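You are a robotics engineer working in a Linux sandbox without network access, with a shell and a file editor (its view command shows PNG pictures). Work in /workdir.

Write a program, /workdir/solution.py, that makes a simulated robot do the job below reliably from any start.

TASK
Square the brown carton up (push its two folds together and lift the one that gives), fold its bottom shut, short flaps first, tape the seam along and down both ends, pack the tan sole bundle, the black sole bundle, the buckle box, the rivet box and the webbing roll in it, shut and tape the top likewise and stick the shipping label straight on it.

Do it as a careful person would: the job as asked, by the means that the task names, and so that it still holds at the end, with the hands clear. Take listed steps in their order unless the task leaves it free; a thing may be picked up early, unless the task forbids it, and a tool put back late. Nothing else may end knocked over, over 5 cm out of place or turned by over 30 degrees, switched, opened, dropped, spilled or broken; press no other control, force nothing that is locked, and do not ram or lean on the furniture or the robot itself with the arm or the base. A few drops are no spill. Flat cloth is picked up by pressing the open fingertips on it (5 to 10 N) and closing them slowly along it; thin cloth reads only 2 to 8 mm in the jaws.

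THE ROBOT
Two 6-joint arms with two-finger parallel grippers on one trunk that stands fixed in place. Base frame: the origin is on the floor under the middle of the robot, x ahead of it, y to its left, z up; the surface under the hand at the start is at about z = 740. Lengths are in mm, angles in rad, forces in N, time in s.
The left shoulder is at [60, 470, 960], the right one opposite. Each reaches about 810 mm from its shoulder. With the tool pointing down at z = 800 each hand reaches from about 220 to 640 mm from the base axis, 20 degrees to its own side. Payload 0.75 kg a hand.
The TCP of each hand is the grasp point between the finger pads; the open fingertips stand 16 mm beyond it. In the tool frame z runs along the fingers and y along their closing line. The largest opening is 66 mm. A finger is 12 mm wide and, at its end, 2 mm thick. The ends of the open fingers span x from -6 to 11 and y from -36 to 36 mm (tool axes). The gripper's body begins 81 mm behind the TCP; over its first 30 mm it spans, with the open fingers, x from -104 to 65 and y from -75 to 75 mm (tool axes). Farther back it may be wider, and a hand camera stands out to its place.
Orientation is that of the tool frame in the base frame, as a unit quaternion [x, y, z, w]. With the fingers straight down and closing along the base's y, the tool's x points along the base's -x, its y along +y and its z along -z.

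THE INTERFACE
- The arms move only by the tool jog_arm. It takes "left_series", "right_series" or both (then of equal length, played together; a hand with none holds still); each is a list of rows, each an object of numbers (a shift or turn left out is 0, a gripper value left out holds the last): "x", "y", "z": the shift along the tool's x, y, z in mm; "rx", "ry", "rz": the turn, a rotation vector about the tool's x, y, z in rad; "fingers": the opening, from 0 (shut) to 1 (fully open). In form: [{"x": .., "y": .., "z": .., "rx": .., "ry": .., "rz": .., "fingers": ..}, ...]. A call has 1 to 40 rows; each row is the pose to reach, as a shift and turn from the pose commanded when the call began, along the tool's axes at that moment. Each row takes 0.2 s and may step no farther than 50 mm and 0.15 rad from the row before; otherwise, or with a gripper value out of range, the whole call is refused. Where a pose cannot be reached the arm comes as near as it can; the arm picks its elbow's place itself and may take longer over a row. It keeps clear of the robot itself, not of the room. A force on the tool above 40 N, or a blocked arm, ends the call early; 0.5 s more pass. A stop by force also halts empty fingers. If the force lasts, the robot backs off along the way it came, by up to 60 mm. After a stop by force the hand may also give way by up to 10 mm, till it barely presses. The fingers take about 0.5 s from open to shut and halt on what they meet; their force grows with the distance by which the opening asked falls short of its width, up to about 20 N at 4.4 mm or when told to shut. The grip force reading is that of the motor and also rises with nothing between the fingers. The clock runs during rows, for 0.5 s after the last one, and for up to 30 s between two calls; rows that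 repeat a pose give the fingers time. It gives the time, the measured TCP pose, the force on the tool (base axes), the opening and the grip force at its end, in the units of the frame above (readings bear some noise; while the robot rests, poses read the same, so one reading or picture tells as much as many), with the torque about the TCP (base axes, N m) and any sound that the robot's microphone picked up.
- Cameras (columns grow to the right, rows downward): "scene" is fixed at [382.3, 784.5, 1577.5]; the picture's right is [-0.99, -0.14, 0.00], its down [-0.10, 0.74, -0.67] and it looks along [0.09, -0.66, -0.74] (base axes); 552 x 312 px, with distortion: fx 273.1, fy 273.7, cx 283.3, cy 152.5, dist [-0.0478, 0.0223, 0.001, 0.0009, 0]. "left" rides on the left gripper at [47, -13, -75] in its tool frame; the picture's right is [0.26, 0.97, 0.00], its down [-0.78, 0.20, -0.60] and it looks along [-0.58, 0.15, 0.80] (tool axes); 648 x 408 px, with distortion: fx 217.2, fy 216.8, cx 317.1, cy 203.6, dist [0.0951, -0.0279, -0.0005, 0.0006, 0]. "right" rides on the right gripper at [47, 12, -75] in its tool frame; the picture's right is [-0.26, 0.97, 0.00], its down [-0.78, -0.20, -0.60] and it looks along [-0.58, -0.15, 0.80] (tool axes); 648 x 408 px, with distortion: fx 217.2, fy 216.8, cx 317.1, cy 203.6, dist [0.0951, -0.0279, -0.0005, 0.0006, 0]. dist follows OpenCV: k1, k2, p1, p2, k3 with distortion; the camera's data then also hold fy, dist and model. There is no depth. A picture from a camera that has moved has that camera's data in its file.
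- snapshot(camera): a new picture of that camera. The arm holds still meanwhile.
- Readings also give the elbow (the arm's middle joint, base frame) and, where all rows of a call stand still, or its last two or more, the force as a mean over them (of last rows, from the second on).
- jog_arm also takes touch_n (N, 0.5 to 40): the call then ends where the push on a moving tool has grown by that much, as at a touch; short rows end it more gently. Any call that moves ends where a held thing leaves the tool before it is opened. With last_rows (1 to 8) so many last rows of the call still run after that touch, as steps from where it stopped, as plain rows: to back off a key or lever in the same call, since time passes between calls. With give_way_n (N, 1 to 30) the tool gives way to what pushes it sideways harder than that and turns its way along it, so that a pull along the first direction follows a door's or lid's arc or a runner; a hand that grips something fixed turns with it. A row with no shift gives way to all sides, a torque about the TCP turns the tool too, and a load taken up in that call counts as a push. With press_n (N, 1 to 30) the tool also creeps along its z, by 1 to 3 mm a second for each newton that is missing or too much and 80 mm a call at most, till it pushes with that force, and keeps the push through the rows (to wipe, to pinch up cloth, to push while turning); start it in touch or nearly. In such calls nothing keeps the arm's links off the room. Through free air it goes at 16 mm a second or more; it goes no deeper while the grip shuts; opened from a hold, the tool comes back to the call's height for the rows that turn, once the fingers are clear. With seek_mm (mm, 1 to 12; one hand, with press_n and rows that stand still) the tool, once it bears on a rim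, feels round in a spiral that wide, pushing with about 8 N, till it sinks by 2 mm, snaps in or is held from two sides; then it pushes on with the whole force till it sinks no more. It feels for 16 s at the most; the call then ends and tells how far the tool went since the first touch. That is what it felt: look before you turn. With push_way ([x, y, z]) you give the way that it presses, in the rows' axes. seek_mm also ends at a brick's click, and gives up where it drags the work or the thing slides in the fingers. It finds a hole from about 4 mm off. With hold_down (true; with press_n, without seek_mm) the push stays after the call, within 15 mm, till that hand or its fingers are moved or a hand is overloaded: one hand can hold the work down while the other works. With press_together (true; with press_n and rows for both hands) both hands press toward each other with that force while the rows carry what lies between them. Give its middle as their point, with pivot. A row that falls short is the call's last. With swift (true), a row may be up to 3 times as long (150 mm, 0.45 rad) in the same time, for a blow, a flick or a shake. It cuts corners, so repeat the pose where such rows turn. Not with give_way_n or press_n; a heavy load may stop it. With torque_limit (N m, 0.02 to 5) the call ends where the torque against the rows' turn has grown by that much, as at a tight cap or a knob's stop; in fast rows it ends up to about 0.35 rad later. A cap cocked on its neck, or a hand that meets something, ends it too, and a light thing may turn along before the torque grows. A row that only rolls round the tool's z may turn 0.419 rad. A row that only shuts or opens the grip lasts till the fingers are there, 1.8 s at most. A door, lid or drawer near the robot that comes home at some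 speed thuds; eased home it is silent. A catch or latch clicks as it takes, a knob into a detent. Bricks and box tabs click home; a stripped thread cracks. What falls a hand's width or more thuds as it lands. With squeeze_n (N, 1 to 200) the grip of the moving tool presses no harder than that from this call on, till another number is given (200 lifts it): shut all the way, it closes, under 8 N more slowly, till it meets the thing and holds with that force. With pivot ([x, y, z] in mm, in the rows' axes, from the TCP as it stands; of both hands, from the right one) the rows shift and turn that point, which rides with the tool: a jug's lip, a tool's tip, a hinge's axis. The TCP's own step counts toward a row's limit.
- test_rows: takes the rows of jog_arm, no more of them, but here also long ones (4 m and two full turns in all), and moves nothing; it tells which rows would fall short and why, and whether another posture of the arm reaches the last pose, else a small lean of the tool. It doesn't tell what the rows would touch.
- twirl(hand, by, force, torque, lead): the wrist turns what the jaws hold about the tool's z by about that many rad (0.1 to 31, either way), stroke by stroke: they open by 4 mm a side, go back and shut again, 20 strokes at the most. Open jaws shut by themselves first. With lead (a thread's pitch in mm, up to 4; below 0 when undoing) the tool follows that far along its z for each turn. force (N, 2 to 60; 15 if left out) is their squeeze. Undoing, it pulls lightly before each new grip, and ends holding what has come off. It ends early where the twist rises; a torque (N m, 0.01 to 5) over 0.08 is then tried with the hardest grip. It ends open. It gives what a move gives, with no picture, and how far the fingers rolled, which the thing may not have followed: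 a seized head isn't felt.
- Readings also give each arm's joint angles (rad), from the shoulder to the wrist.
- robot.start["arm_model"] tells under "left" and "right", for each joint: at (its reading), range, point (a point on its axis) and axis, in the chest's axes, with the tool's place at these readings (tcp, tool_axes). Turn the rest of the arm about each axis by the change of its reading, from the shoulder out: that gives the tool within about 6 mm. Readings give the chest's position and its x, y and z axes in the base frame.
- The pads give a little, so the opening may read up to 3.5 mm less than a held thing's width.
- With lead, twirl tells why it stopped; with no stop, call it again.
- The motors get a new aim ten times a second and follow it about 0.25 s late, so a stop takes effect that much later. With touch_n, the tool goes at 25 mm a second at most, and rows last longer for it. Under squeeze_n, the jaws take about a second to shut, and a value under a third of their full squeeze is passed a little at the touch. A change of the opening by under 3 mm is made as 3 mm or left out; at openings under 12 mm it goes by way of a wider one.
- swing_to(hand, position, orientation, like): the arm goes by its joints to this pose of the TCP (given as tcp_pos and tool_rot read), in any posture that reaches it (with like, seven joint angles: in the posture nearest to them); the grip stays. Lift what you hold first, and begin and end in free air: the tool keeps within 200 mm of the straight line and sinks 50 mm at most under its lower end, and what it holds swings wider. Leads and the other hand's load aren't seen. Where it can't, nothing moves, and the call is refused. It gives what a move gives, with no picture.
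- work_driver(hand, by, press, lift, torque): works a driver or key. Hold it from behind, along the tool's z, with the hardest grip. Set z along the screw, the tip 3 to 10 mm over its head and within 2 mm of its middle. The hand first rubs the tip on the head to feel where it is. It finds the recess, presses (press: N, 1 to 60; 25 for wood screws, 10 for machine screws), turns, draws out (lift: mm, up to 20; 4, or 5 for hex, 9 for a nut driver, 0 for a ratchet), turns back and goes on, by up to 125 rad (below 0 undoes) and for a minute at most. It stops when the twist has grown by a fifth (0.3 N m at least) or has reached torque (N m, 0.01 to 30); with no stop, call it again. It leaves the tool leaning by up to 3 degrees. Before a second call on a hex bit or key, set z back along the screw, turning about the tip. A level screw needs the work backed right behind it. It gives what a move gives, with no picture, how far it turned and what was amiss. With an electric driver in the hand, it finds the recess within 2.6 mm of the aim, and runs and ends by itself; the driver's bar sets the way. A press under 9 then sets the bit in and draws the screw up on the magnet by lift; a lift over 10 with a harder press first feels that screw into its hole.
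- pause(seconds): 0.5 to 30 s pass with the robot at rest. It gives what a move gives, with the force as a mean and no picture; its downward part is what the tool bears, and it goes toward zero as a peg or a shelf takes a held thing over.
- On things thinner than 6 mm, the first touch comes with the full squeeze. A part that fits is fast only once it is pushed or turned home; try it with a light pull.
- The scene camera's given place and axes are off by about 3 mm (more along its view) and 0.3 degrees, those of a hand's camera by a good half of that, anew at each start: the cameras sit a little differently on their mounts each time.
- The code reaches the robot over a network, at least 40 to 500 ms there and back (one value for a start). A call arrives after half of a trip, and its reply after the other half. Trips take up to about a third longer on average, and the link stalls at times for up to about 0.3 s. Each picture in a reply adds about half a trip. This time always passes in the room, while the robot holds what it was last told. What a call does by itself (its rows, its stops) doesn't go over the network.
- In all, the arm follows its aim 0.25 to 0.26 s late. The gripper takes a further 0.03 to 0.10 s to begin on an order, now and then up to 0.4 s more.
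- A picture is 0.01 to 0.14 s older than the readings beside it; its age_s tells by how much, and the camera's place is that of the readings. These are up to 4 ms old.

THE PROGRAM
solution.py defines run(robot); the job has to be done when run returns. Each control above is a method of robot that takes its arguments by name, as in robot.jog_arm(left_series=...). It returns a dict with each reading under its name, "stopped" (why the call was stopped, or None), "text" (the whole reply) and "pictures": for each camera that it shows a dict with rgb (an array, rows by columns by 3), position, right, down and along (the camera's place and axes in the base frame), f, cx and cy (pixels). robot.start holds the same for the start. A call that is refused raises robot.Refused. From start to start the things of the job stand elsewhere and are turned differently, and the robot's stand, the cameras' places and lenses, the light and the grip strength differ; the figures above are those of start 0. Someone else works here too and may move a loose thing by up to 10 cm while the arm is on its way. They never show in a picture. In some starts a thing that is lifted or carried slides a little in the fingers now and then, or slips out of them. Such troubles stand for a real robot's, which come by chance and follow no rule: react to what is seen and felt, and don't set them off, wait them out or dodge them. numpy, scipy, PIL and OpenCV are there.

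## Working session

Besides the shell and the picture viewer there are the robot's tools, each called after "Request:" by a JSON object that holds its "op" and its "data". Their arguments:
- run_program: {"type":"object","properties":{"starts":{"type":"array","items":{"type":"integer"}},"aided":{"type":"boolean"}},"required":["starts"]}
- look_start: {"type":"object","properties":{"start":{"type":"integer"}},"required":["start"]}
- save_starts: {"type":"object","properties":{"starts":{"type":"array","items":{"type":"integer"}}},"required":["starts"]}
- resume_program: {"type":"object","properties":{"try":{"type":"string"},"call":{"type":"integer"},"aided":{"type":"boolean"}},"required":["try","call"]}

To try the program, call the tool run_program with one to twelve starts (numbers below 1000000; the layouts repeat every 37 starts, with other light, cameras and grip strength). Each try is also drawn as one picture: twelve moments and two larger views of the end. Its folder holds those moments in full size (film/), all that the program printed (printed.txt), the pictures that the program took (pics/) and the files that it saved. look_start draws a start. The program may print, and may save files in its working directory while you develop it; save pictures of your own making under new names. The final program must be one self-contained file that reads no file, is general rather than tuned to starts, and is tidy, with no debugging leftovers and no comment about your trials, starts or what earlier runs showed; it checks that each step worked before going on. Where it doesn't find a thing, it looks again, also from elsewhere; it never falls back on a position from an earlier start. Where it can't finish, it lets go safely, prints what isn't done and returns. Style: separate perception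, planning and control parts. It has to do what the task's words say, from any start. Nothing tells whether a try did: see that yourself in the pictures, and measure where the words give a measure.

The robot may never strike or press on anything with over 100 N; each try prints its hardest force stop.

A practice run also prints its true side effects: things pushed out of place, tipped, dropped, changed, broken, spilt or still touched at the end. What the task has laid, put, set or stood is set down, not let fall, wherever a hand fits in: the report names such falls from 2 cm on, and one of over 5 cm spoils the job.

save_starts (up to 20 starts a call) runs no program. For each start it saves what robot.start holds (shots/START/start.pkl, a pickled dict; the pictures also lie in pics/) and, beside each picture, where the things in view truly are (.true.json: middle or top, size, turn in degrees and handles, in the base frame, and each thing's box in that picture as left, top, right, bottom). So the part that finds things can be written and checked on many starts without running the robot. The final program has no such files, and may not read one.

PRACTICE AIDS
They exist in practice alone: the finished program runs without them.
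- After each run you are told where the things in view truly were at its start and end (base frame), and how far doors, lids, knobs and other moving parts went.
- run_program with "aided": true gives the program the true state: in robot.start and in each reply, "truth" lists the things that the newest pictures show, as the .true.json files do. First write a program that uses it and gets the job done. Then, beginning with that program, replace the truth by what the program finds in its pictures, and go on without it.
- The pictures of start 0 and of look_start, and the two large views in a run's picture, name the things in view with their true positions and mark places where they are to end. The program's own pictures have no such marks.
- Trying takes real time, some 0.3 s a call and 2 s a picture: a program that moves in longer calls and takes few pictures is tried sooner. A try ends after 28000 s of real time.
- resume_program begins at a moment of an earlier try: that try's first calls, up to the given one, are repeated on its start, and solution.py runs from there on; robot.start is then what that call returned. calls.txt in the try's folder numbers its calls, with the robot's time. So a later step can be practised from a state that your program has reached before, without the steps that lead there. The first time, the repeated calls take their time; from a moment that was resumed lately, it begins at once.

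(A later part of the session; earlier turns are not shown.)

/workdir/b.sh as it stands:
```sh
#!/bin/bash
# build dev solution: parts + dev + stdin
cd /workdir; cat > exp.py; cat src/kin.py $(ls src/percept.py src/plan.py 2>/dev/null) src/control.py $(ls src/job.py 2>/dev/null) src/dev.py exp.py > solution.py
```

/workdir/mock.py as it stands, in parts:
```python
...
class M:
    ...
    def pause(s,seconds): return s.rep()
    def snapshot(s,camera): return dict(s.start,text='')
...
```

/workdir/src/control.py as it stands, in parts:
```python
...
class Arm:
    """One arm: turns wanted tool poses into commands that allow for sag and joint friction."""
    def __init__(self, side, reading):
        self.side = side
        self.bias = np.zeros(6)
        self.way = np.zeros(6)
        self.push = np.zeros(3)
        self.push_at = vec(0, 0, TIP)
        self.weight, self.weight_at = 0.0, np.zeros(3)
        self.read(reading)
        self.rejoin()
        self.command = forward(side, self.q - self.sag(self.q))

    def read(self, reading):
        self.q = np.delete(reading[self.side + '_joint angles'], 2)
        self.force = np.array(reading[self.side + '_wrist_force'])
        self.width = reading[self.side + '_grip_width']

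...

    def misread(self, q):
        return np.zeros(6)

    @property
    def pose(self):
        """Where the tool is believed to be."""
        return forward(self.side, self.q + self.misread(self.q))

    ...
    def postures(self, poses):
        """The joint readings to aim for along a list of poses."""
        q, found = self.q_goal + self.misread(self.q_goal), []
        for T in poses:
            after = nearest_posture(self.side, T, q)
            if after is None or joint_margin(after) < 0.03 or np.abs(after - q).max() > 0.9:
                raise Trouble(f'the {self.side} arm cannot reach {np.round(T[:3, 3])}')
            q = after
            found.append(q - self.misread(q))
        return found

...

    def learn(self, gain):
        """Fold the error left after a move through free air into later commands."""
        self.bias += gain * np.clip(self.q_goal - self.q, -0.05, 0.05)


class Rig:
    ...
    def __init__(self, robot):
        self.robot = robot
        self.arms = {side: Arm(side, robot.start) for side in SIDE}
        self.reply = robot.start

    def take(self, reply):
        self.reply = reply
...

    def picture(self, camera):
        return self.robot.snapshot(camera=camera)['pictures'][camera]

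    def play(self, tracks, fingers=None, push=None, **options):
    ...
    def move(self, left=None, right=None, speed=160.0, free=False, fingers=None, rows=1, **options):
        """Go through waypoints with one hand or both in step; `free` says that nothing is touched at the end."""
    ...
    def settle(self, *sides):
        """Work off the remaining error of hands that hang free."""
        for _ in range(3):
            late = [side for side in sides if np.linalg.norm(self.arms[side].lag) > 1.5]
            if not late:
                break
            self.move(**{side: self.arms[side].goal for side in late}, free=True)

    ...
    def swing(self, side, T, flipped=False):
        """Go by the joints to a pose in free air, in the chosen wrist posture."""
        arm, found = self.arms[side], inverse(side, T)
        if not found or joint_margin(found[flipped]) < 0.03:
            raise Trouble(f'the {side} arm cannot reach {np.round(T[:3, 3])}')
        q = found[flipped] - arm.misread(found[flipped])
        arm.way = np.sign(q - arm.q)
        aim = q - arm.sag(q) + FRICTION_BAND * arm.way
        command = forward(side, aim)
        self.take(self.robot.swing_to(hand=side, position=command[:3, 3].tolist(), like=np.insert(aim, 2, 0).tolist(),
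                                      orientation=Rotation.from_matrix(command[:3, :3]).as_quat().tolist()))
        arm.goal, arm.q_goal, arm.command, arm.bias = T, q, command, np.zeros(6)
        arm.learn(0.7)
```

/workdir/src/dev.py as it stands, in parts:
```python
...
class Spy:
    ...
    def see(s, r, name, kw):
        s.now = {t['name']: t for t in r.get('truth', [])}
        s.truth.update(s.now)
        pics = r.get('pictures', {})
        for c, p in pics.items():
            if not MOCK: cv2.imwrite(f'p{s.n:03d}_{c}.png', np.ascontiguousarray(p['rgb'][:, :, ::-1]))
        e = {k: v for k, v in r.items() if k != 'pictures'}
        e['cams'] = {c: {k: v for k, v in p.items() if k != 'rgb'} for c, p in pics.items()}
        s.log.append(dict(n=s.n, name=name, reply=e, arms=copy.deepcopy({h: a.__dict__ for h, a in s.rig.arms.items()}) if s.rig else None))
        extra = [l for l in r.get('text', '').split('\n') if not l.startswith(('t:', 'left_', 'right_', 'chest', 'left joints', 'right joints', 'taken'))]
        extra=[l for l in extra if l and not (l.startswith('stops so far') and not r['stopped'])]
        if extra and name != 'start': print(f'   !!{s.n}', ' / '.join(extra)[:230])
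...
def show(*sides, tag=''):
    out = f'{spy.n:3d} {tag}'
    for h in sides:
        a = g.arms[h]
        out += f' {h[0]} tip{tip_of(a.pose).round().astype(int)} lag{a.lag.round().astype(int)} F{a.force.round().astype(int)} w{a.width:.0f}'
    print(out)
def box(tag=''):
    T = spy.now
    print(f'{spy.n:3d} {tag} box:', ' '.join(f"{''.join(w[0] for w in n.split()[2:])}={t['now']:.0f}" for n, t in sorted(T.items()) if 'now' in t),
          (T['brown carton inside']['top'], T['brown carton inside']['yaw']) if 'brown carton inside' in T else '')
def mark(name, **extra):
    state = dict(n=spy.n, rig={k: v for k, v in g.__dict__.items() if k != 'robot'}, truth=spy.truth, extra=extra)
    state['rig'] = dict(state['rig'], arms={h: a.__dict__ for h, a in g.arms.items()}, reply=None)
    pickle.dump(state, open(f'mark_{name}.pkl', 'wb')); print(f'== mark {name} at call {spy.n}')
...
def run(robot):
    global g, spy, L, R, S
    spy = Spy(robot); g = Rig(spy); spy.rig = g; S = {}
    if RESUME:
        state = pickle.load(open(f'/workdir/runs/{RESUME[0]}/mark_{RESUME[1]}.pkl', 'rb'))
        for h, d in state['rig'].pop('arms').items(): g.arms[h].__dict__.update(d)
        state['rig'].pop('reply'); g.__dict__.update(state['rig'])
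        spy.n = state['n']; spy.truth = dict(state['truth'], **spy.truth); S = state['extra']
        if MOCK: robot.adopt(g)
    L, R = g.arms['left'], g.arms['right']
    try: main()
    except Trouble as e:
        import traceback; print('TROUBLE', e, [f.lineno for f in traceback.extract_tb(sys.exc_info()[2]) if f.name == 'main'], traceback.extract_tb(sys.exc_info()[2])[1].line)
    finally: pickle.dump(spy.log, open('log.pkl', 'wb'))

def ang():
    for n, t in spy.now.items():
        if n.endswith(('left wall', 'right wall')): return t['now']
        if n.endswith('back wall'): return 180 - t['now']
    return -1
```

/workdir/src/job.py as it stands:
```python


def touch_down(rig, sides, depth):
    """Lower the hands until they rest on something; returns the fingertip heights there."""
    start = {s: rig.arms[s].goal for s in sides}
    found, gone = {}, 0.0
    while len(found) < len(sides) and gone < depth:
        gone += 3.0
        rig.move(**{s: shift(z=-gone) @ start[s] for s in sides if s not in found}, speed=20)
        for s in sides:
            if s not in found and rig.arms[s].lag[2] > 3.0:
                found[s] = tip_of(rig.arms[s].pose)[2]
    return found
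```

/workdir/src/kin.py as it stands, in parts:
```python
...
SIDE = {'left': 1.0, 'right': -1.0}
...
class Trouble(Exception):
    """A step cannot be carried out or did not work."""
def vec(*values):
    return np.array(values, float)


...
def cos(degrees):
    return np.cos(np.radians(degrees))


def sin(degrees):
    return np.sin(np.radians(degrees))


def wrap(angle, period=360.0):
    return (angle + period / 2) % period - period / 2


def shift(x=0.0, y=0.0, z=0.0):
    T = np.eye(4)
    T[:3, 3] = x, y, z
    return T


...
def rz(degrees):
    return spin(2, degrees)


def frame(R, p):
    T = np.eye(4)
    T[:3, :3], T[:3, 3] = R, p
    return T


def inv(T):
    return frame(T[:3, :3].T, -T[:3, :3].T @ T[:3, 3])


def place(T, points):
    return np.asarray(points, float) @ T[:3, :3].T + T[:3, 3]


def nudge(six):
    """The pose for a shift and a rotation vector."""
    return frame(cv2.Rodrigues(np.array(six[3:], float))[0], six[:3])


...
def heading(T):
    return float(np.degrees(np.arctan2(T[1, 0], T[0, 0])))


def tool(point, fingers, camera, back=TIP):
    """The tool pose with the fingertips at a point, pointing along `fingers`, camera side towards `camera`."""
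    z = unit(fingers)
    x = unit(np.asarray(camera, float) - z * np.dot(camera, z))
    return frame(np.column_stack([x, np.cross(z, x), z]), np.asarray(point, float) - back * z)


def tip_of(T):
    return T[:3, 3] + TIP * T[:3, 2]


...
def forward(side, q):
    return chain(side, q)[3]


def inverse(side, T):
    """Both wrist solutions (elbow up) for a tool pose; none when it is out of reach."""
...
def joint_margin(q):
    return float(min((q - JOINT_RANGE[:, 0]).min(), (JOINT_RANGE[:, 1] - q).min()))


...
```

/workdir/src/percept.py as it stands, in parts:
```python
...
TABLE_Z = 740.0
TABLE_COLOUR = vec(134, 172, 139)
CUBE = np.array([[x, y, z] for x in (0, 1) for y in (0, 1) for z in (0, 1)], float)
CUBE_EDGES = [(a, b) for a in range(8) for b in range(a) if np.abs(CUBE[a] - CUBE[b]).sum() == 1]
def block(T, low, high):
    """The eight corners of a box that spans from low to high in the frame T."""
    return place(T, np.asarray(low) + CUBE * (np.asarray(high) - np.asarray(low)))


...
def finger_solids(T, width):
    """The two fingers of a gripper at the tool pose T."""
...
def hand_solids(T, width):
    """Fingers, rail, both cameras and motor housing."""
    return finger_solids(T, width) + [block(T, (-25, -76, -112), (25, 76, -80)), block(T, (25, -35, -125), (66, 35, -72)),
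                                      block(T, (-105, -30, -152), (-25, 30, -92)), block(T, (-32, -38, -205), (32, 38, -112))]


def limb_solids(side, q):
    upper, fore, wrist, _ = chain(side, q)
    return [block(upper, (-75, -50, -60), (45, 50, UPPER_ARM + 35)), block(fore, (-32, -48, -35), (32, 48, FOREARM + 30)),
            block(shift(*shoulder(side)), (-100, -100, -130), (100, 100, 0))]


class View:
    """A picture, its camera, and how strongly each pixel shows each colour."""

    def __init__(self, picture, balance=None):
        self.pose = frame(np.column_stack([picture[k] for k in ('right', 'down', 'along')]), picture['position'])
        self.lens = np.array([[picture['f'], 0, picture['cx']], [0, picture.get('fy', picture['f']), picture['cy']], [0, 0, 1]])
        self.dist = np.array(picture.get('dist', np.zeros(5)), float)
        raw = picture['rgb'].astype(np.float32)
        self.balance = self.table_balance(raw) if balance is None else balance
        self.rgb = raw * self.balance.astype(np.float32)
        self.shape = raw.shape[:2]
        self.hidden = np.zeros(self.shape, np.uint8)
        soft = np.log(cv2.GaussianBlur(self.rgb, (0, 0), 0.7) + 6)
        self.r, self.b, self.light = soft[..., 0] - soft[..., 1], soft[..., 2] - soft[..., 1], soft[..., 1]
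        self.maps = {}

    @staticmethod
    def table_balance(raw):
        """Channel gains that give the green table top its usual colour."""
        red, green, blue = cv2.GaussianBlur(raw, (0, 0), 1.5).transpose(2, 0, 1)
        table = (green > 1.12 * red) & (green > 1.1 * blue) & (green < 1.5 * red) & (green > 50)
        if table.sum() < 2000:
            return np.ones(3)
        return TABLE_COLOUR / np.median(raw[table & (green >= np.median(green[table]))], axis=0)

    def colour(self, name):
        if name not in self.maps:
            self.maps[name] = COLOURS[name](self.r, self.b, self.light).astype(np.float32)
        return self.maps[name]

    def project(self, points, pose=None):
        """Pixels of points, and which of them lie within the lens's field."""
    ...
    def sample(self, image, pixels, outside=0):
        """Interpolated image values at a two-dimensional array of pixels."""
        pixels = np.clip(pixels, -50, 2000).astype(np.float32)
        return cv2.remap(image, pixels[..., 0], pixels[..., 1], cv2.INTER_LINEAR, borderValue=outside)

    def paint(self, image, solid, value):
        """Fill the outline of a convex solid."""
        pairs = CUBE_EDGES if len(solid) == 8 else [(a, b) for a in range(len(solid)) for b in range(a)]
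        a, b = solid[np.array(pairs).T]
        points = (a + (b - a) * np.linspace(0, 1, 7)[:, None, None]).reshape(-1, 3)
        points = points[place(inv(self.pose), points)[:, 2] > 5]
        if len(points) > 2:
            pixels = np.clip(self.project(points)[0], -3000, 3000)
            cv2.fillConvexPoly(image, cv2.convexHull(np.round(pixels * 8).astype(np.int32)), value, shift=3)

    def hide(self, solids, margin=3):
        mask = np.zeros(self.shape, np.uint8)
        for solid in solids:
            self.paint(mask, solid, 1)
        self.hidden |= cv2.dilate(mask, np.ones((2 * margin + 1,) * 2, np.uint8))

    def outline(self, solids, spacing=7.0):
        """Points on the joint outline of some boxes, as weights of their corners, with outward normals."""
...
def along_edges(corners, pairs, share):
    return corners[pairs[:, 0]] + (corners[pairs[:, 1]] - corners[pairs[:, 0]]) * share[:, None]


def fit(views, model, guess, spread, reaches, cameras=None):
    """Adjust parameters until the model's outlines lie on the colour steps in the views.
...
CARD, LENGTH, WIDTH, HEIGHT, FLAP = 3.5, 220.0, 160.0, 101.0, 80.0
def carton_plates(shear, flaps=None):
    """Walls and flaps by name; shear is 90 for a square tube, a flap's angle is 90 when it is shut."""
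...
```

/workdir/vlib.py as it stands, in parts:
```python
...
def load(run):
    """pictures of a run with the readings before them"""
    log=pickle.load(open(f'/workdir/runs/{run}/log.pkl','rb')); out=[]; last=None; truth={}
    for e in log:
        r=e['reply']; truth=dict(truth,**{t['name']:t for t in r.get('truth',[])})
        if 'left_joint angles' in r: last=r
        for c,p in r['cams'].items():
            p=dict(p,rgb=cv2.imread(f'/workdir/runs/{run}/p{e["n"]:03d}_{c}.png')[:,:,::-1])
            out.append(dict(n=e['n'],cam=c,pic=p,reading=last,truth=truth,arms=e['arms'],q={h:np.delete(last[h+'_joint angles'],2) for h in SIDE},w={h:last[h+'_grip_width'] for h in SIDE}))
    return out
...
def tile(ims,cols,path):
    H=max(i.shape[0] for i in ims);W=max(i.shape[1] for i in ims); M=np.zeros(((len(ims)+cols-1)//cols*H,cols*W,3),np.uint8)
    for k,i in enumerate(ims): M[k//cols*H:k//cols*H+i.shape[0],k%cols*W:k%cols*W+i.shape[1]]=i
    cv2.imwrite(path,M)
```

```bash
cd /workdir && cat > design.py <<'E'
from vlib import *
rng=np.random.default_rng(1)
S=load('016_start1'); s0=[s for s in S if s['cam']=='left'][1]; mount=inv(forward('left',s0['q']['left']))@View(s0['pic']).pose
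pl=list(carton_plates(2).values()); v=View(s0['pic']); v.pose=mount.copy(); v.hide(finger_solids(np.eye(4),66))
def mv(p): return shift(p[0],p[1])@rz(p[2])
def model(p,o):
    return [[block(shift(460+o[0],385+o[1],740)@mv(p[12:15]),(-170,-140,0),(170,140,9))],[place(shift(440+o[0]*.7,100+o[1],740)@mv(p[15:18]),s) for s in pl]]
sp=np.r_[.3,.3,.3,.8,1.2,4,[1.5]*3,[.2]*3,[50,50,10]*2]
def cam(q,p): return forward('left',q+np.radians(p[:6]))@mount@nudge(np.r_[p[6:9],np.radians(p[9:12])])
def info(q,o):
    v.pose=cam(q,np.zeros(18)); H=np.zeros((18,18)); n=0
    for k,solids in enumerate(model(np.zeros(18),o)):
        pairs,share,normal=v.outline(solids,14)
        if len(pairs)<3: continue
        f=lambda p:(v.project(along_edges(np.concatenate(model(p,o)[k]),pairs,share),cam(q,p))[0]*normal).sum(1)
        f0=f(np.zeros(18)); J=np.column_stack([(f(d)-f0)*100 for d in np.diag(sp)/100]); H+=J.T@J*0.15; n+=len(pairs)
    return H,n
def pose(c):
    x,y,z,tilt,az,yaw=c; return tool((x,y,z),(sin(tilt)*cos(az),sin(tilt)*sin(az),-cos(tilt)),(-cos(yaw),-sin(yaw),0))
work=[pose(c) for c in ((420,110,745,20,-90,90),(320,100,745,30,0,0),(420,60,850,0,0,0),(420,110,850,80,-90,0),(380,330,780,0,0,90),(480,450,820,70,0,0),(420,0,760,0,0,-60),(330,0,900,70,0,0))]
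G=[]
for T in work:
    q=inverse('left',T)[0]
    f=lambda p:place(inv(shift(440,100,740)@mv(p[15:18])),tip_of(forward('left',q+np.radians(p[:6]))))
    G.append(np.column_stack([(f(d)-f(np.zeros(18)))*100 for d in np.diag(sp)/100]))
G=np.concatenate(G); O=((-50,-100),(0,0),(100,100),(60,-80))
C=[]
while len(C)<260:
    c=(rng.choice([300,350,400,450,500]),rng.choice([110,170,230,290,350]),rng.choice([890,950,1010]),rng.choice([0,20,40,55]),rng.choice([-150,-120,-90,-60,-30,0,30,60,90]),rng.choice([-120,-90,-60,-30,0,30,60,90,120]))
    T=pose(c); f=inverse('left',T)
    if not f or joint_margin(f[0])<.3 or f[0][4]<.45 or abs(f[0][3])>1.2 or abs(f[0][5])>2.4: continue
    P=np.concatenate(hand_solids(T,66))
    if P[:,2].min()<875 or P[:,1].min()<40 or P[:,0].max()>600: continue
    I=[info(f[0],o) for o in O]
    if min(n for _,n in I)<15: continue
    C.append((c,[H for H,_ in I],f[0]))
def cost(sel): return np.mean([np.trace(G@np.linalg.solve(np.eye(18)+sum(C[k][1][j] for k in sel),G.T)) for j in range(len(O))])/len(work)
for N in (5,6,7):
    sel=[]
    for _ in range(N): sel.append(min(range(len(C)),key=lambda k:cost(sel+[k])))
    for _ in range(2):
        for i in range(N): sel[i]=min(range(len(C)),key=lambda k:cost(sel[:i]+[k]+sel[i+1:]))
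    print(N,np.sqrt(cost(sel)))
    for k in sel: print('  ',tuple(int(a) for a in C[k][0]),C[k][2])
E
time python3 design.py
```

```text
5 1.3805437760899084
   (300, 170, 890, 20, -150, 60) [0.7 0.3 1.8 0.4 1.2 1.6]
   (350, 230, 890, 40, 0, 0) [ 1.   0.   2.3 -1.   0.7  1.8]
   (400, 290, 950, 55, -90, 0) [ 0.   0.1  2.1  1.1  1.2 -0.5]
   (350, 170, 890, 0, -60, -120) [ 0.8  0.3  1.7 -0.   1.1 -1.3]
   (500, 350, 950, 40, -30, 120) [0.2 0.  2.1 0.5 0.5 1.7]
6 1.1933546385008158
   (400, 110, 890, 0, -120, 90) [ 0.8  0.5  1.3 -0.   1.3  2.4]
   (350, 230, 890, 40, 0, 0) [ 1.   0.   2.3 -1.   0.7  1.8]
   (500, 110, 890, 20, -30, -30) [ 0.7  0.6  1.3 -0.1  0.9  0.2]
   (400, 110, 950, 20, -90, -30) [0.7 0.3 1.5 0.3 1.1 0.1]
   (500, 350, 950, 40, -30, 120) [0.2 0.  2.1 0.5 0.5 1.7]
   (350, 350, 890, 40, -150, 30) [0.1 0.4 1.8 0.4 1.6 0.5]
7 1.1152840142850986
   (400, 110, 890, 0, -120, 90) [ 0.8  0.5  1.3 -0.   1.3  2.4]
   (350, 230, 890, 40, 0, 0) [ 1.   0.   2.3 -1.   0.7  1.8]
   (500, 110, 890, 20, -30, -30) [ 0.7  0.6  1.3 -0.1  0.9  0.2]
   (400, 230, 890, 20, 90, -30) [ 0.7  0.4  1.5 -0.3  1.4  0.3]
   (500, 350, 950, 40, -30, 120) [0.2 0.  2.1 0.5 0.5 1.7]
   (350, 350, 890, 40, -150, 30) [0.1 0.4 1.8 0.4 1.6 0.5]
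   (400, 110, 950, 20, -90, -30) [0.7 0.3 1.5 0.3 1.1 0.1]
real	0m19.528s
user	0m19.586s
sys	0m0.108s
```

```bash
cd /workdir && python3 - <<'E'
s=open('src/percept.py').read()
a=s.index("    def __init__(self, picture, balance=None):"); b=s.index("    def colour(self, name):")
s=s[:a]+'''    def __init__(self, picture, balance=None):
        self.pose = frame(np.column_stack([picture[k] for k in ('right', 'down', 'along')]), picture['position'])
        self.lens = np.array([[picture['f'], 0, picture['cx']], [0, picture['fy'], picture['cy']], [0, 0, 1]])
        self.dist = np.array(picture['dist'], float)
        self.rgb = picture['rgb'].astype(np.float32)
        self.shape = self.rgb.shape[:2]
        self.hidden = np.zeros(self.shape, np.uint8)
        self.balance = self.table_balance() if balance is None else balance
        self.rgb *= self.balance.astype(np.float32)
        soft = np.log(cv2.GaussianBlur(self.rgb, (0, 0), 0.7) + 6)
        self.r, self.b, self.light = soft[..., 0] - soft[..., 1], soft[..., 2] - soft[..., 1], soft[..., 1]
        self.maps = {}

    def table_balance(self):
        """Channel gains that give the green table top its usual colour."""
        colours = self.from_above(self.rgb)[0][WORK_AREA]
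        red, green, blue = colours.T
        table = (green > 1.1 * red) & (green > 1.08 * blue) & (green < 1.5 * red) & (green > 60)
        return TABLE_COLOUR / np.median(colours[table], axis=0) if table.sum() > 200 else np.ones(3)

'''+s[b:]
s=s.replace('''    def paint(self, image''','''    def from_above(self, image, z=TABLE_Z, grid=GRID):
        """An image resampled on a level grid, and where that grid is seen."""
        pixels, ahead = self.project(np.dstack([grid, np.full(grid.shape[:2], z)]).reshape(-1, 3))
        pixels = np.where(ahead[:, None], pixels, -50).reshape(grid.shape)
        return self.sample(image, pixels), self.sample(self.hidden, pixels, 1) == 0

    def paint(self, image''')
s=s.replace('''CUBE = np''','''CELL = 5.0
GRID = np.dstack(np.meshgrid(np.arange(100, 900, CELL), np.arange(-760, 760, CELL), indexing='ij'))
WORK_AREA = (np.abs(GRID[..., 0] - 490) < 240) & (np.abs(GRID[..., 1]) < 620)
CUBE = np''',1)
s+='''

def level(x, y, yaw, z=TABLE_Z):
    return shift(x, y, z) @ rz(yaw)


def evidence(views, colour, z=TABLE_Z, grid=GRID):
    """On a level grid: towards 1 where the views show the colour, towards -1 where not, 0 where unseen."""
    votes, count = np.zeros(grid.shape[:2]), np.zeros(grid.shape[:2])
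    for view in views:
        value, seen = view.from_above(view.colour(colour), z, grid)
        votes += (2 * value - 1) * seen
        count += seen
    return (votes / (count + 0.3)).astype(np.float32)


def best_rectangle(votes, size, allowed=True, rim=20.0, yaws=range(-90, 90, 4), grid=GRID):
    """The place (x, y, yaw) where a rectangle is best filled and its rim is not, and a score up to 1."""
    cell = grid[1, 0, 0] - grid[0, 0, 0]
    half = np.array(size) / 2
    span = np.ceil((np.linalg.norm(half) + rim) / cell)
    x, y = np.mgrid[-span:span + 1, -span:span + 1] * cell
    best = (-1.0, None)
    for yaw in yaws:
        beyond = np.maximum(np.abs(x * cos(yaw) + y * sin(yaw)) - half[0], np.abs(y * cos(yaw) - x * sin(yaw)) - half[1])
        inside, outside = beyond < 0, (beyond >= 0) & (beyond < rim)
        kernel = (inside / inside.sum() - outside / outside.sum()).astype(np.float32) / 2
        score = np.where(allowed, cv2.filter2D(votes, -1, kernel, borderType=cv2.BORDER_CONSTANT), -1)
        at = np.unravel_index(score.argmax(), score.shape)
        best = max(best, (float(score[at]), np.r_[grid[at], yaw]), key=lambda found: found[0])
    return best[1], best[0]


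FLAT = carton_plates(2.0)
FLAT_SIZE = (HEIGHT + 2 * FLAP, LENGTH + WIDTH)
BOARD_SIZES = {'right': (300.0, 240.0), 'left': (340.0, 280.0)}


def flat_solids(middle):
    return [place(level(*middle) @ shift(y=WIDTH / 2), plate) for plate in FLAT.values()]


def board_solid(side, middle):
    half = np.array(BOARD_SIZES[side]) / 2
    return block(level(*middle), (*-half, 0), (*half, 9))


def slot_depth(views, middle):
    """How dark the slots between the upper flaps are, if the flat carton lies this way round."""
    depths = []
    for sign in (1, -1):
        x, y = np.meshgrid(sign * np.arange(62, 120, 4.0), np.arange(16, 45, 1.0), indexing='ij')
        grid = place(level(*middle), np.dstack([x, y, 0 * x]))[..., :2]
        for view in views:
            light, seen = view.from_above(view.light, TABLE_Z + 12, grid)
            if seen.all():
                profile = light.mean(axis=0)
                depths.append(np.median(profile) - profile[8:-8].min())
    return np.mean(depths) if depths else 0.0


def right_way_round(views, middle):
    """The flat carton's middle and yaw, with the bottom flaps towards its -x."""
    x, y, yaw = middle
    return max((vec(x, y, wrap(yaw + turn)) for turn in (0, 180)), key=lambda way: slot_depth(views, way))


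class Eyes:
    """Makes views out of pictures, allowing for the joints' and the cameras' errors."""

    JOINT_SPREAD = vec(0.35, 0.3, 0.35, 0.9, 1.3, 4.0)
    MOUNT_SPREAD = vec(1.6, 1.6, 1.6, 0.2, 0.2, 0.2)
    SCENE_SPREAD = vec(3.0, 3.0, 5.0, 0.35, 0.35, 0.35)

    def __init__(self, arms):
        self.arms = arms
        self.mounts = {camera: np.zeros(6) for camera in ('left', 'right', 'scene')}
        self.balances = {}

    def view(self, camera, picture):
        view = View(picture, self.balances.get(camera))
        view.camera, view.read_pose = camera, view.pose
        view.joints = {side: arm.q.copy() for side, arm in self.arms.items()}
        for side, arm in self.arms.items():
            if side == camera:
                view.hide(finger_solids(forward(side, arm.q), arm.width))
        view.pose = self.true_pose(view, {side: arm.offset for side, arm in self.arms.items()}, self.mounts)
        for side, arm in self.arms.items():
            if side != camera:
                view.hide(hand_solids(arm.pose, arm.width) + limb_solids(side, arm.q))
        return view

    @staticmethod
    def true_pose(view, offsets, mounts):
        mount = mounts[view.camera]
        pose = view.read_pose @ nudge(np.r_[mount[:3], np.radians(mount[3:])])
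        if view.camera in SIDE:
            q = view.joints[view.camera]
            pose = forward(view.camera, q + offsets[view.camera]) @ inv(forward(view.camera, q)) @ pose
        return pose

    def wrist_rolls(self, views):
        """The roll error of each wrist that makes all views agree best about where the table shows."""
        offsets = {side: np.zeros(6) for side in SIDE}

        def votes(view):
            view.pose = self.true_pose(view, offsets, self.mounts)
            return evidence([view], 'table')[WORK_AREA]

        fixed = 2 * sum(votes(view) for view in views if view.camera == 'scene')
        for side in SIDE:
            def agreement(roll):
                offsets[side][5] = np.radians(roll)
                own = [votes(view) for view in views if view.camera == side]
                return np.sum((fixed + sum(own)) ** 2 - sum(v ** 2 for v in own))
            agreement(max(np.arange(-12, 12.1, 1.5), key=agreement))
        return offsets

    def calibrate(self, views):
        """Find the boards, the table's edge and the flat carton, and from them the errors of joints and cameras."""
        rolls = self.wrist_rolls(views)
        card, table = evidence(views, 'card', TABLE_Z + 10), evidence(views, 'table')
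        middle, score = best_rectangle(card, FLAT_SIZE, WORK_AREA)
        if score < 0.45:
            raise Trouble('the flat carton is not to be seen')
        boards = [best_rectangle(-np.maximum(table, card), size, WORK_AREA & (SIDE[side] * (GRID[..., 1] - middle[1]) > 150))[0]
                  for side, size in BOARD_SIZES.items()]
        rise = np.convolve(np.maximum(table, card)[:, np.abs(GRID[0, :, 1]) < 450].mean(axis=1), vec(1, 1, 1, -1, -1, -1), 'same')
        edge = GRID[5 + rise[5:60].argmax(), 0, 0]
        middle = right_way_round(views, middle)

        def errors(p):
            return ({'left': np.radians(p[11:17]), 'right': np.radians(p[17:23])},
                    {'left': p[23:29], 'right': p[29:35], 'scene': p[35:41]})

        def model(p):
            return [('board', flat_solids(p[:3])), ('board', [board_solid('right', p[3:6])]),
                    ('board', [board_solid('left', p[6:9])]),
                    ('table', [block(level(p[9], 0, p[10]), (0, -500, -0.1), (12, 500, 0))])]

        guess = np.r_[middle, *boards, edge, 0, np.degrees(np.r_[rolls['left'], rolls['right']]), np.zeros(18)]
        spread = np.r_[[20, 20, 6] * 3, 20, 3, self.JOINT_SPREAD, self.JOINT_SPREAD,
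                       self.MOUNT_SPREAD, self.MOUNT_SPREAD, self.SCENE_SPREAD]
        p, tally = fit(views, model, guess, spread, (20, 14, 8, 4, 3), lambda p: [self.true_pose(v, *errors(p)) for v in views])
        for side in SIDE:
            looked, agreed = tally[[view.camera == side for view in views], :3].sum(axis=(0, 1))
            if agreed < max(120, 0.5 * looked):
                raise Trouble(f'the {side} camera does not agree with the other ones')
        offsets, self.mounts = errors(p)
        for camera in self.mounts:
            self.balances[camera] = np.median([view.balance for view in views if view.camera == camera], axis=0)
        return offsets, {'right': p[3:6], 'left': p[6:9]}, level(p[9], 0, p[10]), right_way_round(views, p[:3]), tally
'''
open('src/percept.py','w').write(s)

s=open('src/control.py').read()
s=s.replace('''    def misread(self, q):
        return np.zeros(6)

''','')
s=s.replace("self.q + self.misread(self.q)","self.q + self.offset").replace("self.q_goal + self.misread(self.q_goal)","self.q_goal + self.offset").replace("q - self.misread(q)","q - self.offset").replace("arm.misread(found[flipped])","arm.offset")
s=s.replace("        self.bias = np.zeros(6)\n        self.way","        self.offset = np.zeros(6)\n        self.bias = np.zeros(6)\n        self.way")
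s=s.replace('''    def learn(self, gain):''','''    def correct(self, offset):
        """From now on take the joints to stand this much beyond their readings."""
        self.offset = offset
        self.goal = forward(self.side, self.q_goal + offset)

    def learn(self, gain):''')
s=s.replace('''        self.reply = robot.start

''','''        self.eyes = Eyes(self.arms)
        self.reply = robot.start

''')
s=s.replace('''    def picture(self, camera):
        return self.robot.snapshot(camera=camera)['pictures'][camera]
''','''    def look(self, camera):
        return self.eyes.view(camera, self.robot.snapshot(camera=camera)['pictures'][camera])
''')
open('src/control.py','w').write(s)

s=open('src/job.py').read()
s+='''

SURVEY = [(400, 110, 950, 20, -90, -30), (500, 110, 890, 20, -30, -30), (400, 110, 890, 0, -120, 90),
          (350, 230, 890, 40, 0, 0), (500, 350, 950, 40, -30, 120), (350, 350, 890, 40, -150, 30), (380, 400, 1060, 0, 0, 0)]


def leaning(side, x, y, z, tilt=0.0, towards=0.0, yaw=0.0):
    """A pose of the left hand, or its mirror image for the right one; at yaw 0 the camera is on the robot's side."""
    s = SIDE[side]
    return tool((x, s * y, z), (sin(tilt) * cos(towards), s * sin(tilt) * sin(towards), -cos(tilt)), (-cos(yaw), -s * sin(yaw), 0))


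def survey(rig):
    views = [rig.eyes.view(camera, picture) for camera, picture in rig.robot.start['pictures'].items()]
    for left, right in zip((6, 0, 1, 2, 3, 4, 5), (6, 3, 4, 5, 0, 1, 2)):
        rig.move(leaning('left', *SURVEY[left]), leaning('right', *SURVEY[right]), free=True, fingers=66)
        views += [rig.look(camera) for camera in ('left', 'right', 'scene')[:3 if left in (6, 2) else 2]]
    offsets, boards, edge, flat, tally = rig.eyes.calibrate(views)
    for side, arm in rig.arms.items():
        arm.correct(offsets[side])
    return boards, edge, flat, tally
'''
open('src/job.py','w').write(s)

s=open('src/dev.py').read()
s=s.replace("state['rig'] = dict(state['rig'], arms={h: a.__dict__ for h, a in g.arms.items()}, reply=None)","state['rig'] = dict(state['rig'], arms={h: a.__dict__ for h, a in g.arms.items()}, reply=None, eyes={k: v for k, v in g.eyes.__dict__.items() if k != 'arms'})")
s=s.replace("        state['rig'].pop('reply');","        g.eyes.__dict__.update(state['rig'].pop('eyes'))\n        state['rig'].pop('reply');")
s=s.replace("arms=copy.deepcopy(","eyes=copy.deepcopy({k: v for k, v in s.rig.eyes.__dict__.items() if k != 'arms'}) if s.rig else None, arms=copy.deepcopy(")
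s=s.replace("def mark(name","""def ang():
    for n, t in spy.now.items():
        if n.endswith(('left wall', 'right wall')): return t['now']
        if n.endswith('back wall'): return 180 - t['now']
    return -1
def mark(name""")
open('src/dev.py','w').write(s)
E
./b.sh <<'E'
def main():
    import time; t0=time.process_time()
    boards,edge,flat,tally=survey(g)
    np.set_printoptions(precision=2)
    print(boards,edge[0,3],heading(edge),flat,tally.sum(0).ravel(),time.process_time()-t0)
    for h in SIDE: print(np.degrees(g.arms[h].offset),g.eyes.mounts[h])
    print(g.eyes.mounts['scene'])
    g.move(leaning('left',380,330,950),leaning('right',380,330,950),free=True); g.look('scene')
    mark('cal',boards=boards,edge=edge,flat=flat)
E
python3 mock.py 1 | tail
```

```text
{'right': array([ 466.67, -326.74,    0.32]), 'left': array([451.07, 408.4 , -92.8 ])} 248.35379157879274 0.18144582612433177 [442.71  15.72  -2.49] [1290.  839. 1039.  605.  732.  307.  716.  122.] 7.993005252999999
[-1.22  0.09  0.02 -0.   -0.03  0.09] [-0.78  1.12  0.81  0.08  0.09 -0.25]
[-0.08 -0.1   0.06  0.01 -0.01  0.01] [ 0.01 -1.94  0.39 -0.02  0.16  0.3 ]
[ 1.2   0.44  0.69 -0.19  0.27  0.03]
== mark cal at call 25
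```

Request:
{"op": "run_program", "data": {"starts": [1], "aided": true}}

```text
start 1: the program ran to its end; ended at 44 s after 25 calls; force stops 0; side effects: none; picture: runs/017_start1/film.png
truly, at the start (base frame, mm): tan sole bundle middle [405.0, -250.0, 768.0], turned -87.0 degrees; brown carton inside top [395.0, 100.0, 823.0], turned -90.0 degrees; black sole bundle middle [405.0, -340.0, 768.0], turned -87.0 degrees; buckle box middle [560.0, -242.0, 767.0], turned -94.0 degrees; rivet box middle [560.0, -320.0, 765.0], turned -94.0 degrees; webbing roll middle [545.0, -403.0, 761.0], turned -90.0 degrees; shipping label middle [525.0, 460.0, 824.0], turned -90.0 degrees; brown carton right bottom flap middle [353.0, -90.0, 745.0], turned to -0.0 degrees (shut 90.0, open 0.0); brown carton back bottom flap middle [349.0, -60.0, 751.0], turned to 0.0 degrees (shut 90.0, open 0.0); brown carton back wall middle [440.0, -60.0, 751.0], turned to 178.0 degrees (shut 90.0, open 0.0); sample board middle [470.0, -325.0, 744.0], turned -90.0 degrees; brown carton left bottom flap middle [353.0, 130.0, 748.0], turned to 0.0 degrees (shut 90.0, open 0.0); brown carton front bottom flap middle [349.0, 100.0, 742.0], turned to 0.0 degrees (shut 90.0, open 0.0); brown carton back top flap middle [531.0, -60.0, 751.0], turned to 0.0 degrees (shut 90.0, open 0.0); brown carton left wall middle [440.0, 130.0, 748.0], turned to 2.0 degrees (shut 90.0, open 0.0); brown carton left top flap middle [527.0, 130.0, 748.0], turned to 0.0 degrees (shut 90.0, open 0.0)
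truly, at the end (base frame, mm): brown carton middle [440.0, 100.0, 742.0], turned -90.0 degrees; tan sole bundle middle [405.0, -250.0, 768.0], turned -87.0 degrees; black sole bundle middle [405.0, -340.0, 768.0], turned -87.0 degrees; buckle box middle [560.0, -242.0, 767.0], turned -94.0 degrees; rivet box middle [560.0, -320.0, 765.0], turned -94.0 degrees; webbing roll middle [545.0, -403.0, 761.0], turned -90.0 degrees; shipping label middle [525.0, 460.0, 824.0], turned -90.0 degrees; red tape gun middle [453.0, 311.0, 778.0], turned 0.0 degrees; sample board middle [470.0, -325.0, 744.0], turned -90.0 degrees; tape and label board middle [460.0, 385.0, 744.0], turned -90.0 degrees; label feeder middle [551.0, 460.0, 786.0], turned -90.0 degrees; brown carton left bottom flap middle [353.0, 130.0, 748.0], turned to 0.0 degrees (shut 90.0, open 0.0); brown carton left wall middle [440.0, 130.0, 748.0], turned to 2.0 degrees (shut 90.0, open 0.0); brown carton front bottom flap middle [349.0, 100.0, 742.0], turned to 0.0 degrees (shut 90.0, open 0.0); brown carton right bottom flap middle [353.0, -90.0, 745.0], turned to -0.0 degrees (shut 90.0, open 0.0); brown carton left top flap middle [527.0, 130.0, 748.0], turned to 0.0 degrees (shut 90.0, open 0.0)
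truly, parts that move: brown carton right bottom flap turns from 90 (shut) to 0 (open) degrees: -0 at the start, -0 to -0 on the way, -0 at the end; brown carton back bottom flap turns from 90 (shut) to 0 (open) degrees: 0 at the start, 0 to 0 on the way, 0 at the end; brown carton back wall turns from 90 (shut) to 0 (open) degrees: 178 at the start, 178 to 178 on the way, 178 at the end; brown carton left bottom flap turns from 90 (shut) to 0 (open) degrees: 0 at the start, 0 to 0 on the way, 0 at the end; brown carton front bottom flap turns from 90 (shut) to 0 (open) degrees: 0 at the start, 0 to 0 on the way, 0 at the end; brown carton back top flap turns from 90 (shut) to 0 (open) degrees: 0 at the start, 0 to 0 on the way, 0 at the end; brown carton left wall turns from 90 (shut) to 0 (open) degrees: 2 at the start, 2 to 2 on the way, 2 at the end; brown carton left top flap turns from 90 (shut) to 0 (open) degrees: 0 at the start, 0 to 0 on the way, 0 at the end
{'right': array([ 441.16, -293.64,  -89.88]), 'left': array([429.39, 414.55, -89.83])} 249.87442682859097 0.30722397023036563 [439.38  20.83   0.17] [906. 709. 652. 252. 528. 226. 401. 121.] 6.21750628
[0.12 0.12 0.05 0.02 0.01 4.89] [-0.89 -0.25  0.72 -0.17 -0.04 -0.02]
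[-0.08  0.09  0.27  0.64 -0.79  0.35] [-0.94  1.54  1.23 -0.28 -0.02  0.  ]
[ 1.32  1.25  2.7  -0.4   0.24 -0.11]
== mark cal at call 25
```

```bash
cd /workdir && cat >> vlib.py <<'E'
exec(compile(open('/workdir/src/control.py').read(),'/workdir/src/control.py','exec'))
def eyes_of(s,raw=False):
    arms={h:Arm(h,s['reading']) for h in SIDE}; e=Eyes(arms)
    if s['arms'] and not raw:
        for h in SIDE: arms[h].__dict__.update(s['arms'][h]); arms[h].read(s['reading'])
        e.__dict__.update(s['eyes'])
    return e
def view_of(s,raw=False): return eyes_of(s,raw).view(s['cam'],s['pic'])
def grey(a): return cv2.cvtColor(np.clip(128+127*a,0,255).astype(np.uint8),cv2.COLOR_GRAY2BGR)
E
sed -i "s/arms=e\['arms'\],/arms=e['arms'],eyes=e.get('eyes'),/" vlib.py
cat > t1.py <<'E'
from vlib import *
S=load('017_start1')[:-1]; V=[view_of(s,True) for s in S]; e=eyes_of(S[0],True)
r=e.wrist_rolls(V); print({h:np.degrees(o[5]) for h,o in r.items()})
card,table=evidence(V,'card',750),evidence(V,'table')
tile([cv2.resize(grey(a),None,fx=1.5,fy=1.5) for a in (card,table,-np.maximum(card,table))],3,'v/a.png')
for side,size in BOARD_SIZES.items():
    for y in ([-90],[0]): print(side,best_rectangle(-np.maximum(table,card),size,WORK_AREA&(SIDE[side]*(GRID[...,1]-20)>150),yaws=y))
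E
python3 t1.py
```

```text
{'left': np.float64(4.5), 'right': np.float64(0.0)}
right (array([ 430., -315.,  -90.]), 0.4937307834625244)
right (array([ 465., -375.,    0.]), 0.45851823687553406)
left (array([425., 400., -90.]), 0.5085490345954895)
left (array([455., 385.,   0.]), 0.4446730613708496)
```

View /workdir/v/a.png

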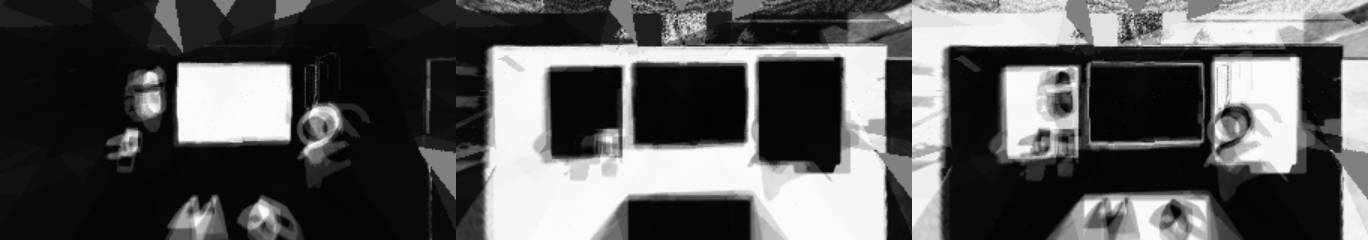

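```bash
cd /workdir && python3 - <<'E'
s=open('src/percept.py').read()
a=s.index("        boards = [best_rectangle("); b=s.index("        edge = GRID[5")
s=s[:a]+'''        table[within(middle, np.add(FLAT_SIZE, 16))] = 1
        boards = [best_rectangle(-table, size, WORK_AREA & (SIDE[side] * (GRID[..., 1] - middle[1]) > 150))[0]
                  for side, size in BOARD_SIZES.items()]
        rise = np.convolve(table[:, np.abs(GRID[0, :, 1]) < 550].mean(axis=1), vec(1, 1, 1, -1, -1, -1), 'same')
'''+s[b:]
s=s.replace('''def best_rectangle(''','''def within(middle, size, grid=GRID):
    """The grid cells inside a rectangle."""
    local = (grid - middle[:2]) @ rz(middle[2])[:2, :2]
    return np.all(np.abs(local) < np.asarray(size) / 2, axis=-1)


def best_rectangle(''')
open('src/percept.py','w').write(s)
E
cat > t1.py <<'E'
from vlib import *
S=load(sys.argv[1])[:19+2]; S=[s for s in S if s['n']<=23]; V=[view_of(s,True) for s in S]; e=eyes_of(S[0],True)
off,boards,edge,flat,tally=e.calibrate(V); np.set_printoptions(precision=2)
print(boards,edge[0,3],heading(edge),flat,tally.sum(0).ravel())
for h in SIDE: print(np.degrees(off[h]),e.mounts[h])
print(e.mounts['scene'])
E
python3 t1.py 017_start1
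```

```text
{'right': array([ 471.1 , -324.64,   -0.01]), 'left': array([459.38, 385.68,   0.07])} 250.84515337262894 0.17988718528903264 [441.14  20.98  -0.18] [914. 667. 534. 463. 513. 425. 410. 113.]
[ 0.01 -0.01  0.05 -0.05  0.06  4.57] [-0.66 -0.18 -0.1  -0.19 -0.01  0.  ]
[-0.08 -0.15  0.4   0.51 -0.95  0.44] [-0.88  0.81 -0.01 -0.29  0.03  0.04]
[ 0.91  1.69  3.4  -0.42  0.26 -0.15]
```

```bash
cd /workdir && ./b.sh <<'E'
def main():
    boards,edge,flat,tally=survey(g)
    g.move(leaning('left',380,300,950),leaning('right',380,300,950),free=True); g.look('scene')
    mark('cal',boards=boards,edge=edge,flat=flat)
    C=level(*flat)@shift(y=80)
    def low(T,z,w=50):
        return shift(z=z-min(s[:,2].min() for s in finger_solids(T,w)))@T
    def Lp(x,z,t=30): return C@low(tool((x-6*cos(t),-5,0),(sin(t),0,-cos(t)),(-1,0,0)),z)
    def Rf(y,z,t=22): return C@low(tool((-15,y-6*cos(t),0),(0,sin(t),-cos(t)),(0,-1,0)),z)
    g.move(Lp(-145,80),Rf(-285,80),fingers=50,free=True)
    g.move(Lp(-145,14),Rf(-285,12),free=True); g.settle('left','right')
    g.move(Lp(-138,6),Rf(-278,2),speed=20,free=True); show('left','right'); box(); g.look('left')
    g.move(Lp(-126,6),speed=20); show('left','right'); box(); g.look('left')
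    g.move(Lp(-126,1),rows=4,push={'left':(0,0,-12)}); show('left','right'); box(); g.look('left')
    g.move(right=Rf(-266,2),speed=20); show('left','right'); box()
    mark('pinned',**S)
    def at(a,t=22,**k):
        g.move(right=Rf(-110-155*cos(a),1+155*sin(a),t),speed=30); show('left','right',tag=f'{a} ang {ang()}')
    for a in (3,6,10,15,20,30,40,50): at(a)
    box(); g.look('scene'); g.look('left'); mark('a50',C=C)
    g.move(right=shift(y=-25)@R.goal,speed=20); box()
    g.move(right=shift(y=-40,z=10)@R.goal,speed=20); box()
    spy.pause(seconds=5); box(); g.look('scene')
E

```

```text
(no output)
```

Request:
{"op": "run_program", "data": {"starts": [1], "aided": true}}

```text
start 1: the program ran to its end; ended at 80 s after 48 calls; force stops 0; side effects: none; picture: runs/018_start1/film.png
truly, at the start (base frame, mm): tan sole bundle middle [405.0, -250.0, 768.0], turned -87.0 degrees; brown carton inside top [395.0, 100.0, 823.0], turned -90.0 degrees; black sole bundle middle [405.0, -340.0, 768.0], turned -87.0 degrees; buckle box middle [560.0, -242.0, 767.0], turned -94.0 degrees; rivet box middle [560.0, -320.0, 765.0], turned -94.0 degrees; webbing roll middle [545.0, -403.0, 761.0], turned -90.0 degrees; shipping label middle [525.0, 460.0, 824.0], turned -90.0 degrees; brown carton right bottom flap middle [353.0, -90.0, 745.0], turned to -0.0 degrees (shut 90.0, open 0.0); brown carton back bottom flap middle [349.0, -60.0, 751.0], turned to 0.0 degrees (shut 90.0, open 0.0); brown carton back wall middle [440.0, -60.0, 751.0], turned to 178.0 degrees (shut 90.0, open 0.0); sample board middle [470.0, -325.0, 744.0], turned -90.0 degrees; brown carton left bottom flap middle [353.0, 130.0, 748.0], turned to 0.0 degrees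 (shut 90.0, open 0.0); brown carton front bottom flap middle [349.0, 100.0, 742.0], turned to 0.0 degrees (shut 90.0, open 0.0); brown carton back top flap middle [531.0, -60.0, 751.0], turned to 0.0 degrees (shut 90.0, open 0.0); brown carton left wall middle [440.0, 130.0, 748.0], turned to 2.0 degrees (shut 90.0, open 0.0); brown carton left top flap middle [527.0, 130.0, 748.0], turned to 0.0 degrees (shut 90.0, open 0.0)
truly, at the end (base frame, mm): brown carton middle [441.0, 102.0, 742.0], turned -90.0 degrees; tan sole bundle middle [405.0, -250.0, 768.0], turned -87.0 degrees; brown carton inside top [396.0, 102.0, 823.0], turned -90.0 degrees; black sole bundle middle [405.0, -340.0, 768.0], turned -87.0 degrees; buckle box middle [560.0, -242.0, 767.0], turned -94.0 degrees; rivet box middle [560.0, -320.0, 765.0], turned -94.0 degrees; webbing roll middle [545.0, -403.0, 761.0], turned -90.0 degrees; shipping label middle [525.0, 460.0, 824.0], turned -90.0 degrees; brown carton front bottom flap middle [350.0, 102.0, 742.0], turned to 0.0 degrees (shut 90.0, open 0.0); brown carton left bottom flap middle [354.0, 132.0, 748.0], turned to 0.0 degrees (shut 90.0, open 0.0); brown carton left wall middle [441.0, 132.0, 748.0], turned to 2.0 degrees (shut 90.0, open 0.0); brown carton back bottom flap middle [348.0, -58.0, 751.0], turned to 0.0 degrees (shut 90.0, open 0.0); brown carton right wall middle [439.0, -89.0, 745.0], turned to 2.0 degrees (shut 90.0, open 0.0); brown carton back wall middle [439.0, -58.0, 751.0], turned to 178.0 degrees (shut 90.0, open 0.0); brown carton right bottom flap middle [352.0, -88.0, 745.0], turned to -0.0 degrees (shut 90.0, open 0.0); brown carton right top flap middle [527.0, -89.0, 745.0], turned to -0.0 degrees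 (shut 90.0, open 0.0)
truly, parts that move: brown carton right bottom flap turns from 90 (shut) to 0 (open) degrees: -0 at the start, -0 to -0 on the way, -0 at the end; brown carton back bottom flap turns from 90 (shut) to 0 (open) degrees: 0 at the start, 0 to 0 on the way, 0 at the end; brown carton back wall turns from 90 (shut) to 0 (open) degrees: 178 at the start, 178 to 178 on the way, 178 at the end; brown carton left bottom flap turns from 90 (shut) to 0 (open) degrees: 0 at the start, 0 to 0 on the way, 0 at the end; brown carton front bottom flap turns from 90 (shut) to 0 (open) degrees: 0 at the start, 0 to 0 on the way, 0 at the end; brown carton back top flap turns from 90 (shut) to 0 (open) degrees: 0 at the start, 0 to 0 on the way, 0 at the end; brown carton left wall turns from 90 (shut) to 0 (open) degrees: 2 at the start, 2 to 2 on the way, 2 at the end; brown carton left top flap turns from 90 (shut) to 0 (open) degrees: 0 at the start, 0 to 0 on the way, 0 at the end
== mark cal at call 25
 28  l tip[296  95 752] lag[-1 -1  0] F[0 3 1] w50 r tip[ 426 -182  747] lag[1 1 0] F[-3 -2  2] w50
 28  box: bbf=0 btf=0 bw=178 fbf=0 lbf=0 ltf=0 lw=2 ([395.0, 100.0, 823.0], -90.0)
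 30  l tip[309  96 752] lag[0 0 1] F[-2  4  2] w50 r tip[ 426 -182  746] lag[1 1 0] F[-3 -2  2] w50
 30  box: bbf=0 btf=0 bw=178 fbf=0 lbf=0 ltf=0 lw=2 rbf=-0 ([395.0, 100.0, 823.0], -90.0)
 32  l tip[309  97 744] lag[-1  1 -3] F[-3  6 12] w50 r tip[ 426 -182  746] lag[1 1 0] F[-4 -2  2] w50
 32  box: bbf=0 btf=0 bw=178 fbf=0 lbf=0 ltf=0 lw=2 rbf=-0 ([395.0, 100.0, 823.0], -90.0)
 34  l tip[309  97 744] lag[-1  1 -3] F[-4  6 14] w50 r tip[ 425 -172  745] lag[-1 -1 -2] F[-4 -3  2] w50
 34  box: bbf=0 btf=0 bw=178 fbf=0 lbf=0 ltf=0 lw=2 rbf=-0 ([396.0, 101.0, 823.0], -90.0)
== mark pinned at call 34
 35 3 ang 2.0 l tip[309  97 744] lag[-1  1 -3] F[-4  5 15] w50 r tip[ 425 -170  750] lag[-1 -1 -3] F[ 0 -1 -3] w50
 36 6 ang 2.0 l tip[309  97 744] lag[-1  1 -3] F[-4  6 15] w50 r tip[ 425 -169  759] lag[ 0  0 -3] F[ 0  0 -2] w50
 37 10 ang 2.0 l tip[309  97 744] lag[-1  1 -3] F[-4  5 14] w50 r tip[ 424 -168  769] lag[-1 -1 -3] F[-1 -1 -3] w50
 38 15 ang 2.0 l tip[309  97 744] lag[-1  1 -3] F[-5  6 14] w50 r tip[ 425 -165  783] lag[ 0  0 -2] F[ 0  0 -3] w50
 39 20 ang 2.0 l tip[309  97 744] lag[ 0  1 -2] F[-5  7 14] w50 r tip[ 425 -161  795] lag[ 0 -1 -3] F[ 0  0 -3] w50
 40 30 ang 2.0 l tip[309  98 744] lag[ 0  1 -2] F[-4  6 14] w50 r tip[ 425 -149  819] lag[ 0  0 -3] F[ 0 -1 -3] w50
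 41 40 ang 2.0 l tip[309  98 744] lag[ 0  1 -2] F[-4  6 14] w50 r tip[ 425 -133  842] lag[ 0  0 -3] F[-1 -1 -3] w50
 42 50 ang 2.0 l tip[309  98 744] lag[ 0  1 -2] F[-4  6 14] w50 r tip[ 425 -115  860] lag[-1 -1 -3] F[-2 -2  0] w50
 42  box: bbf=0 btf=0 bw=178 fbf=0 lbf=0 ltf=0 lw=2 rbf=-0 ([396.0, 102.0, 823.0], -90.0)
== mark a50 at call 44
 45  box: bbf=0 btf=0 bw=178 fbf=0 lbf=0 lw=2 rbf=-0 ([396.0, 102.0, 823.0], -90.0)
 46  box: bbf=0 btf=0 bw=178 fbf=0 lbf=0 lw=2 rbf=-0 ([396.0, 102.0, 823.0], -90.0)
 47  box: bbf=0 btf=0 bw=178 fbf=0 lbf=0 lw=2 rbf=-0 ([396.0, 102.0, 823.0], -90.0)
```

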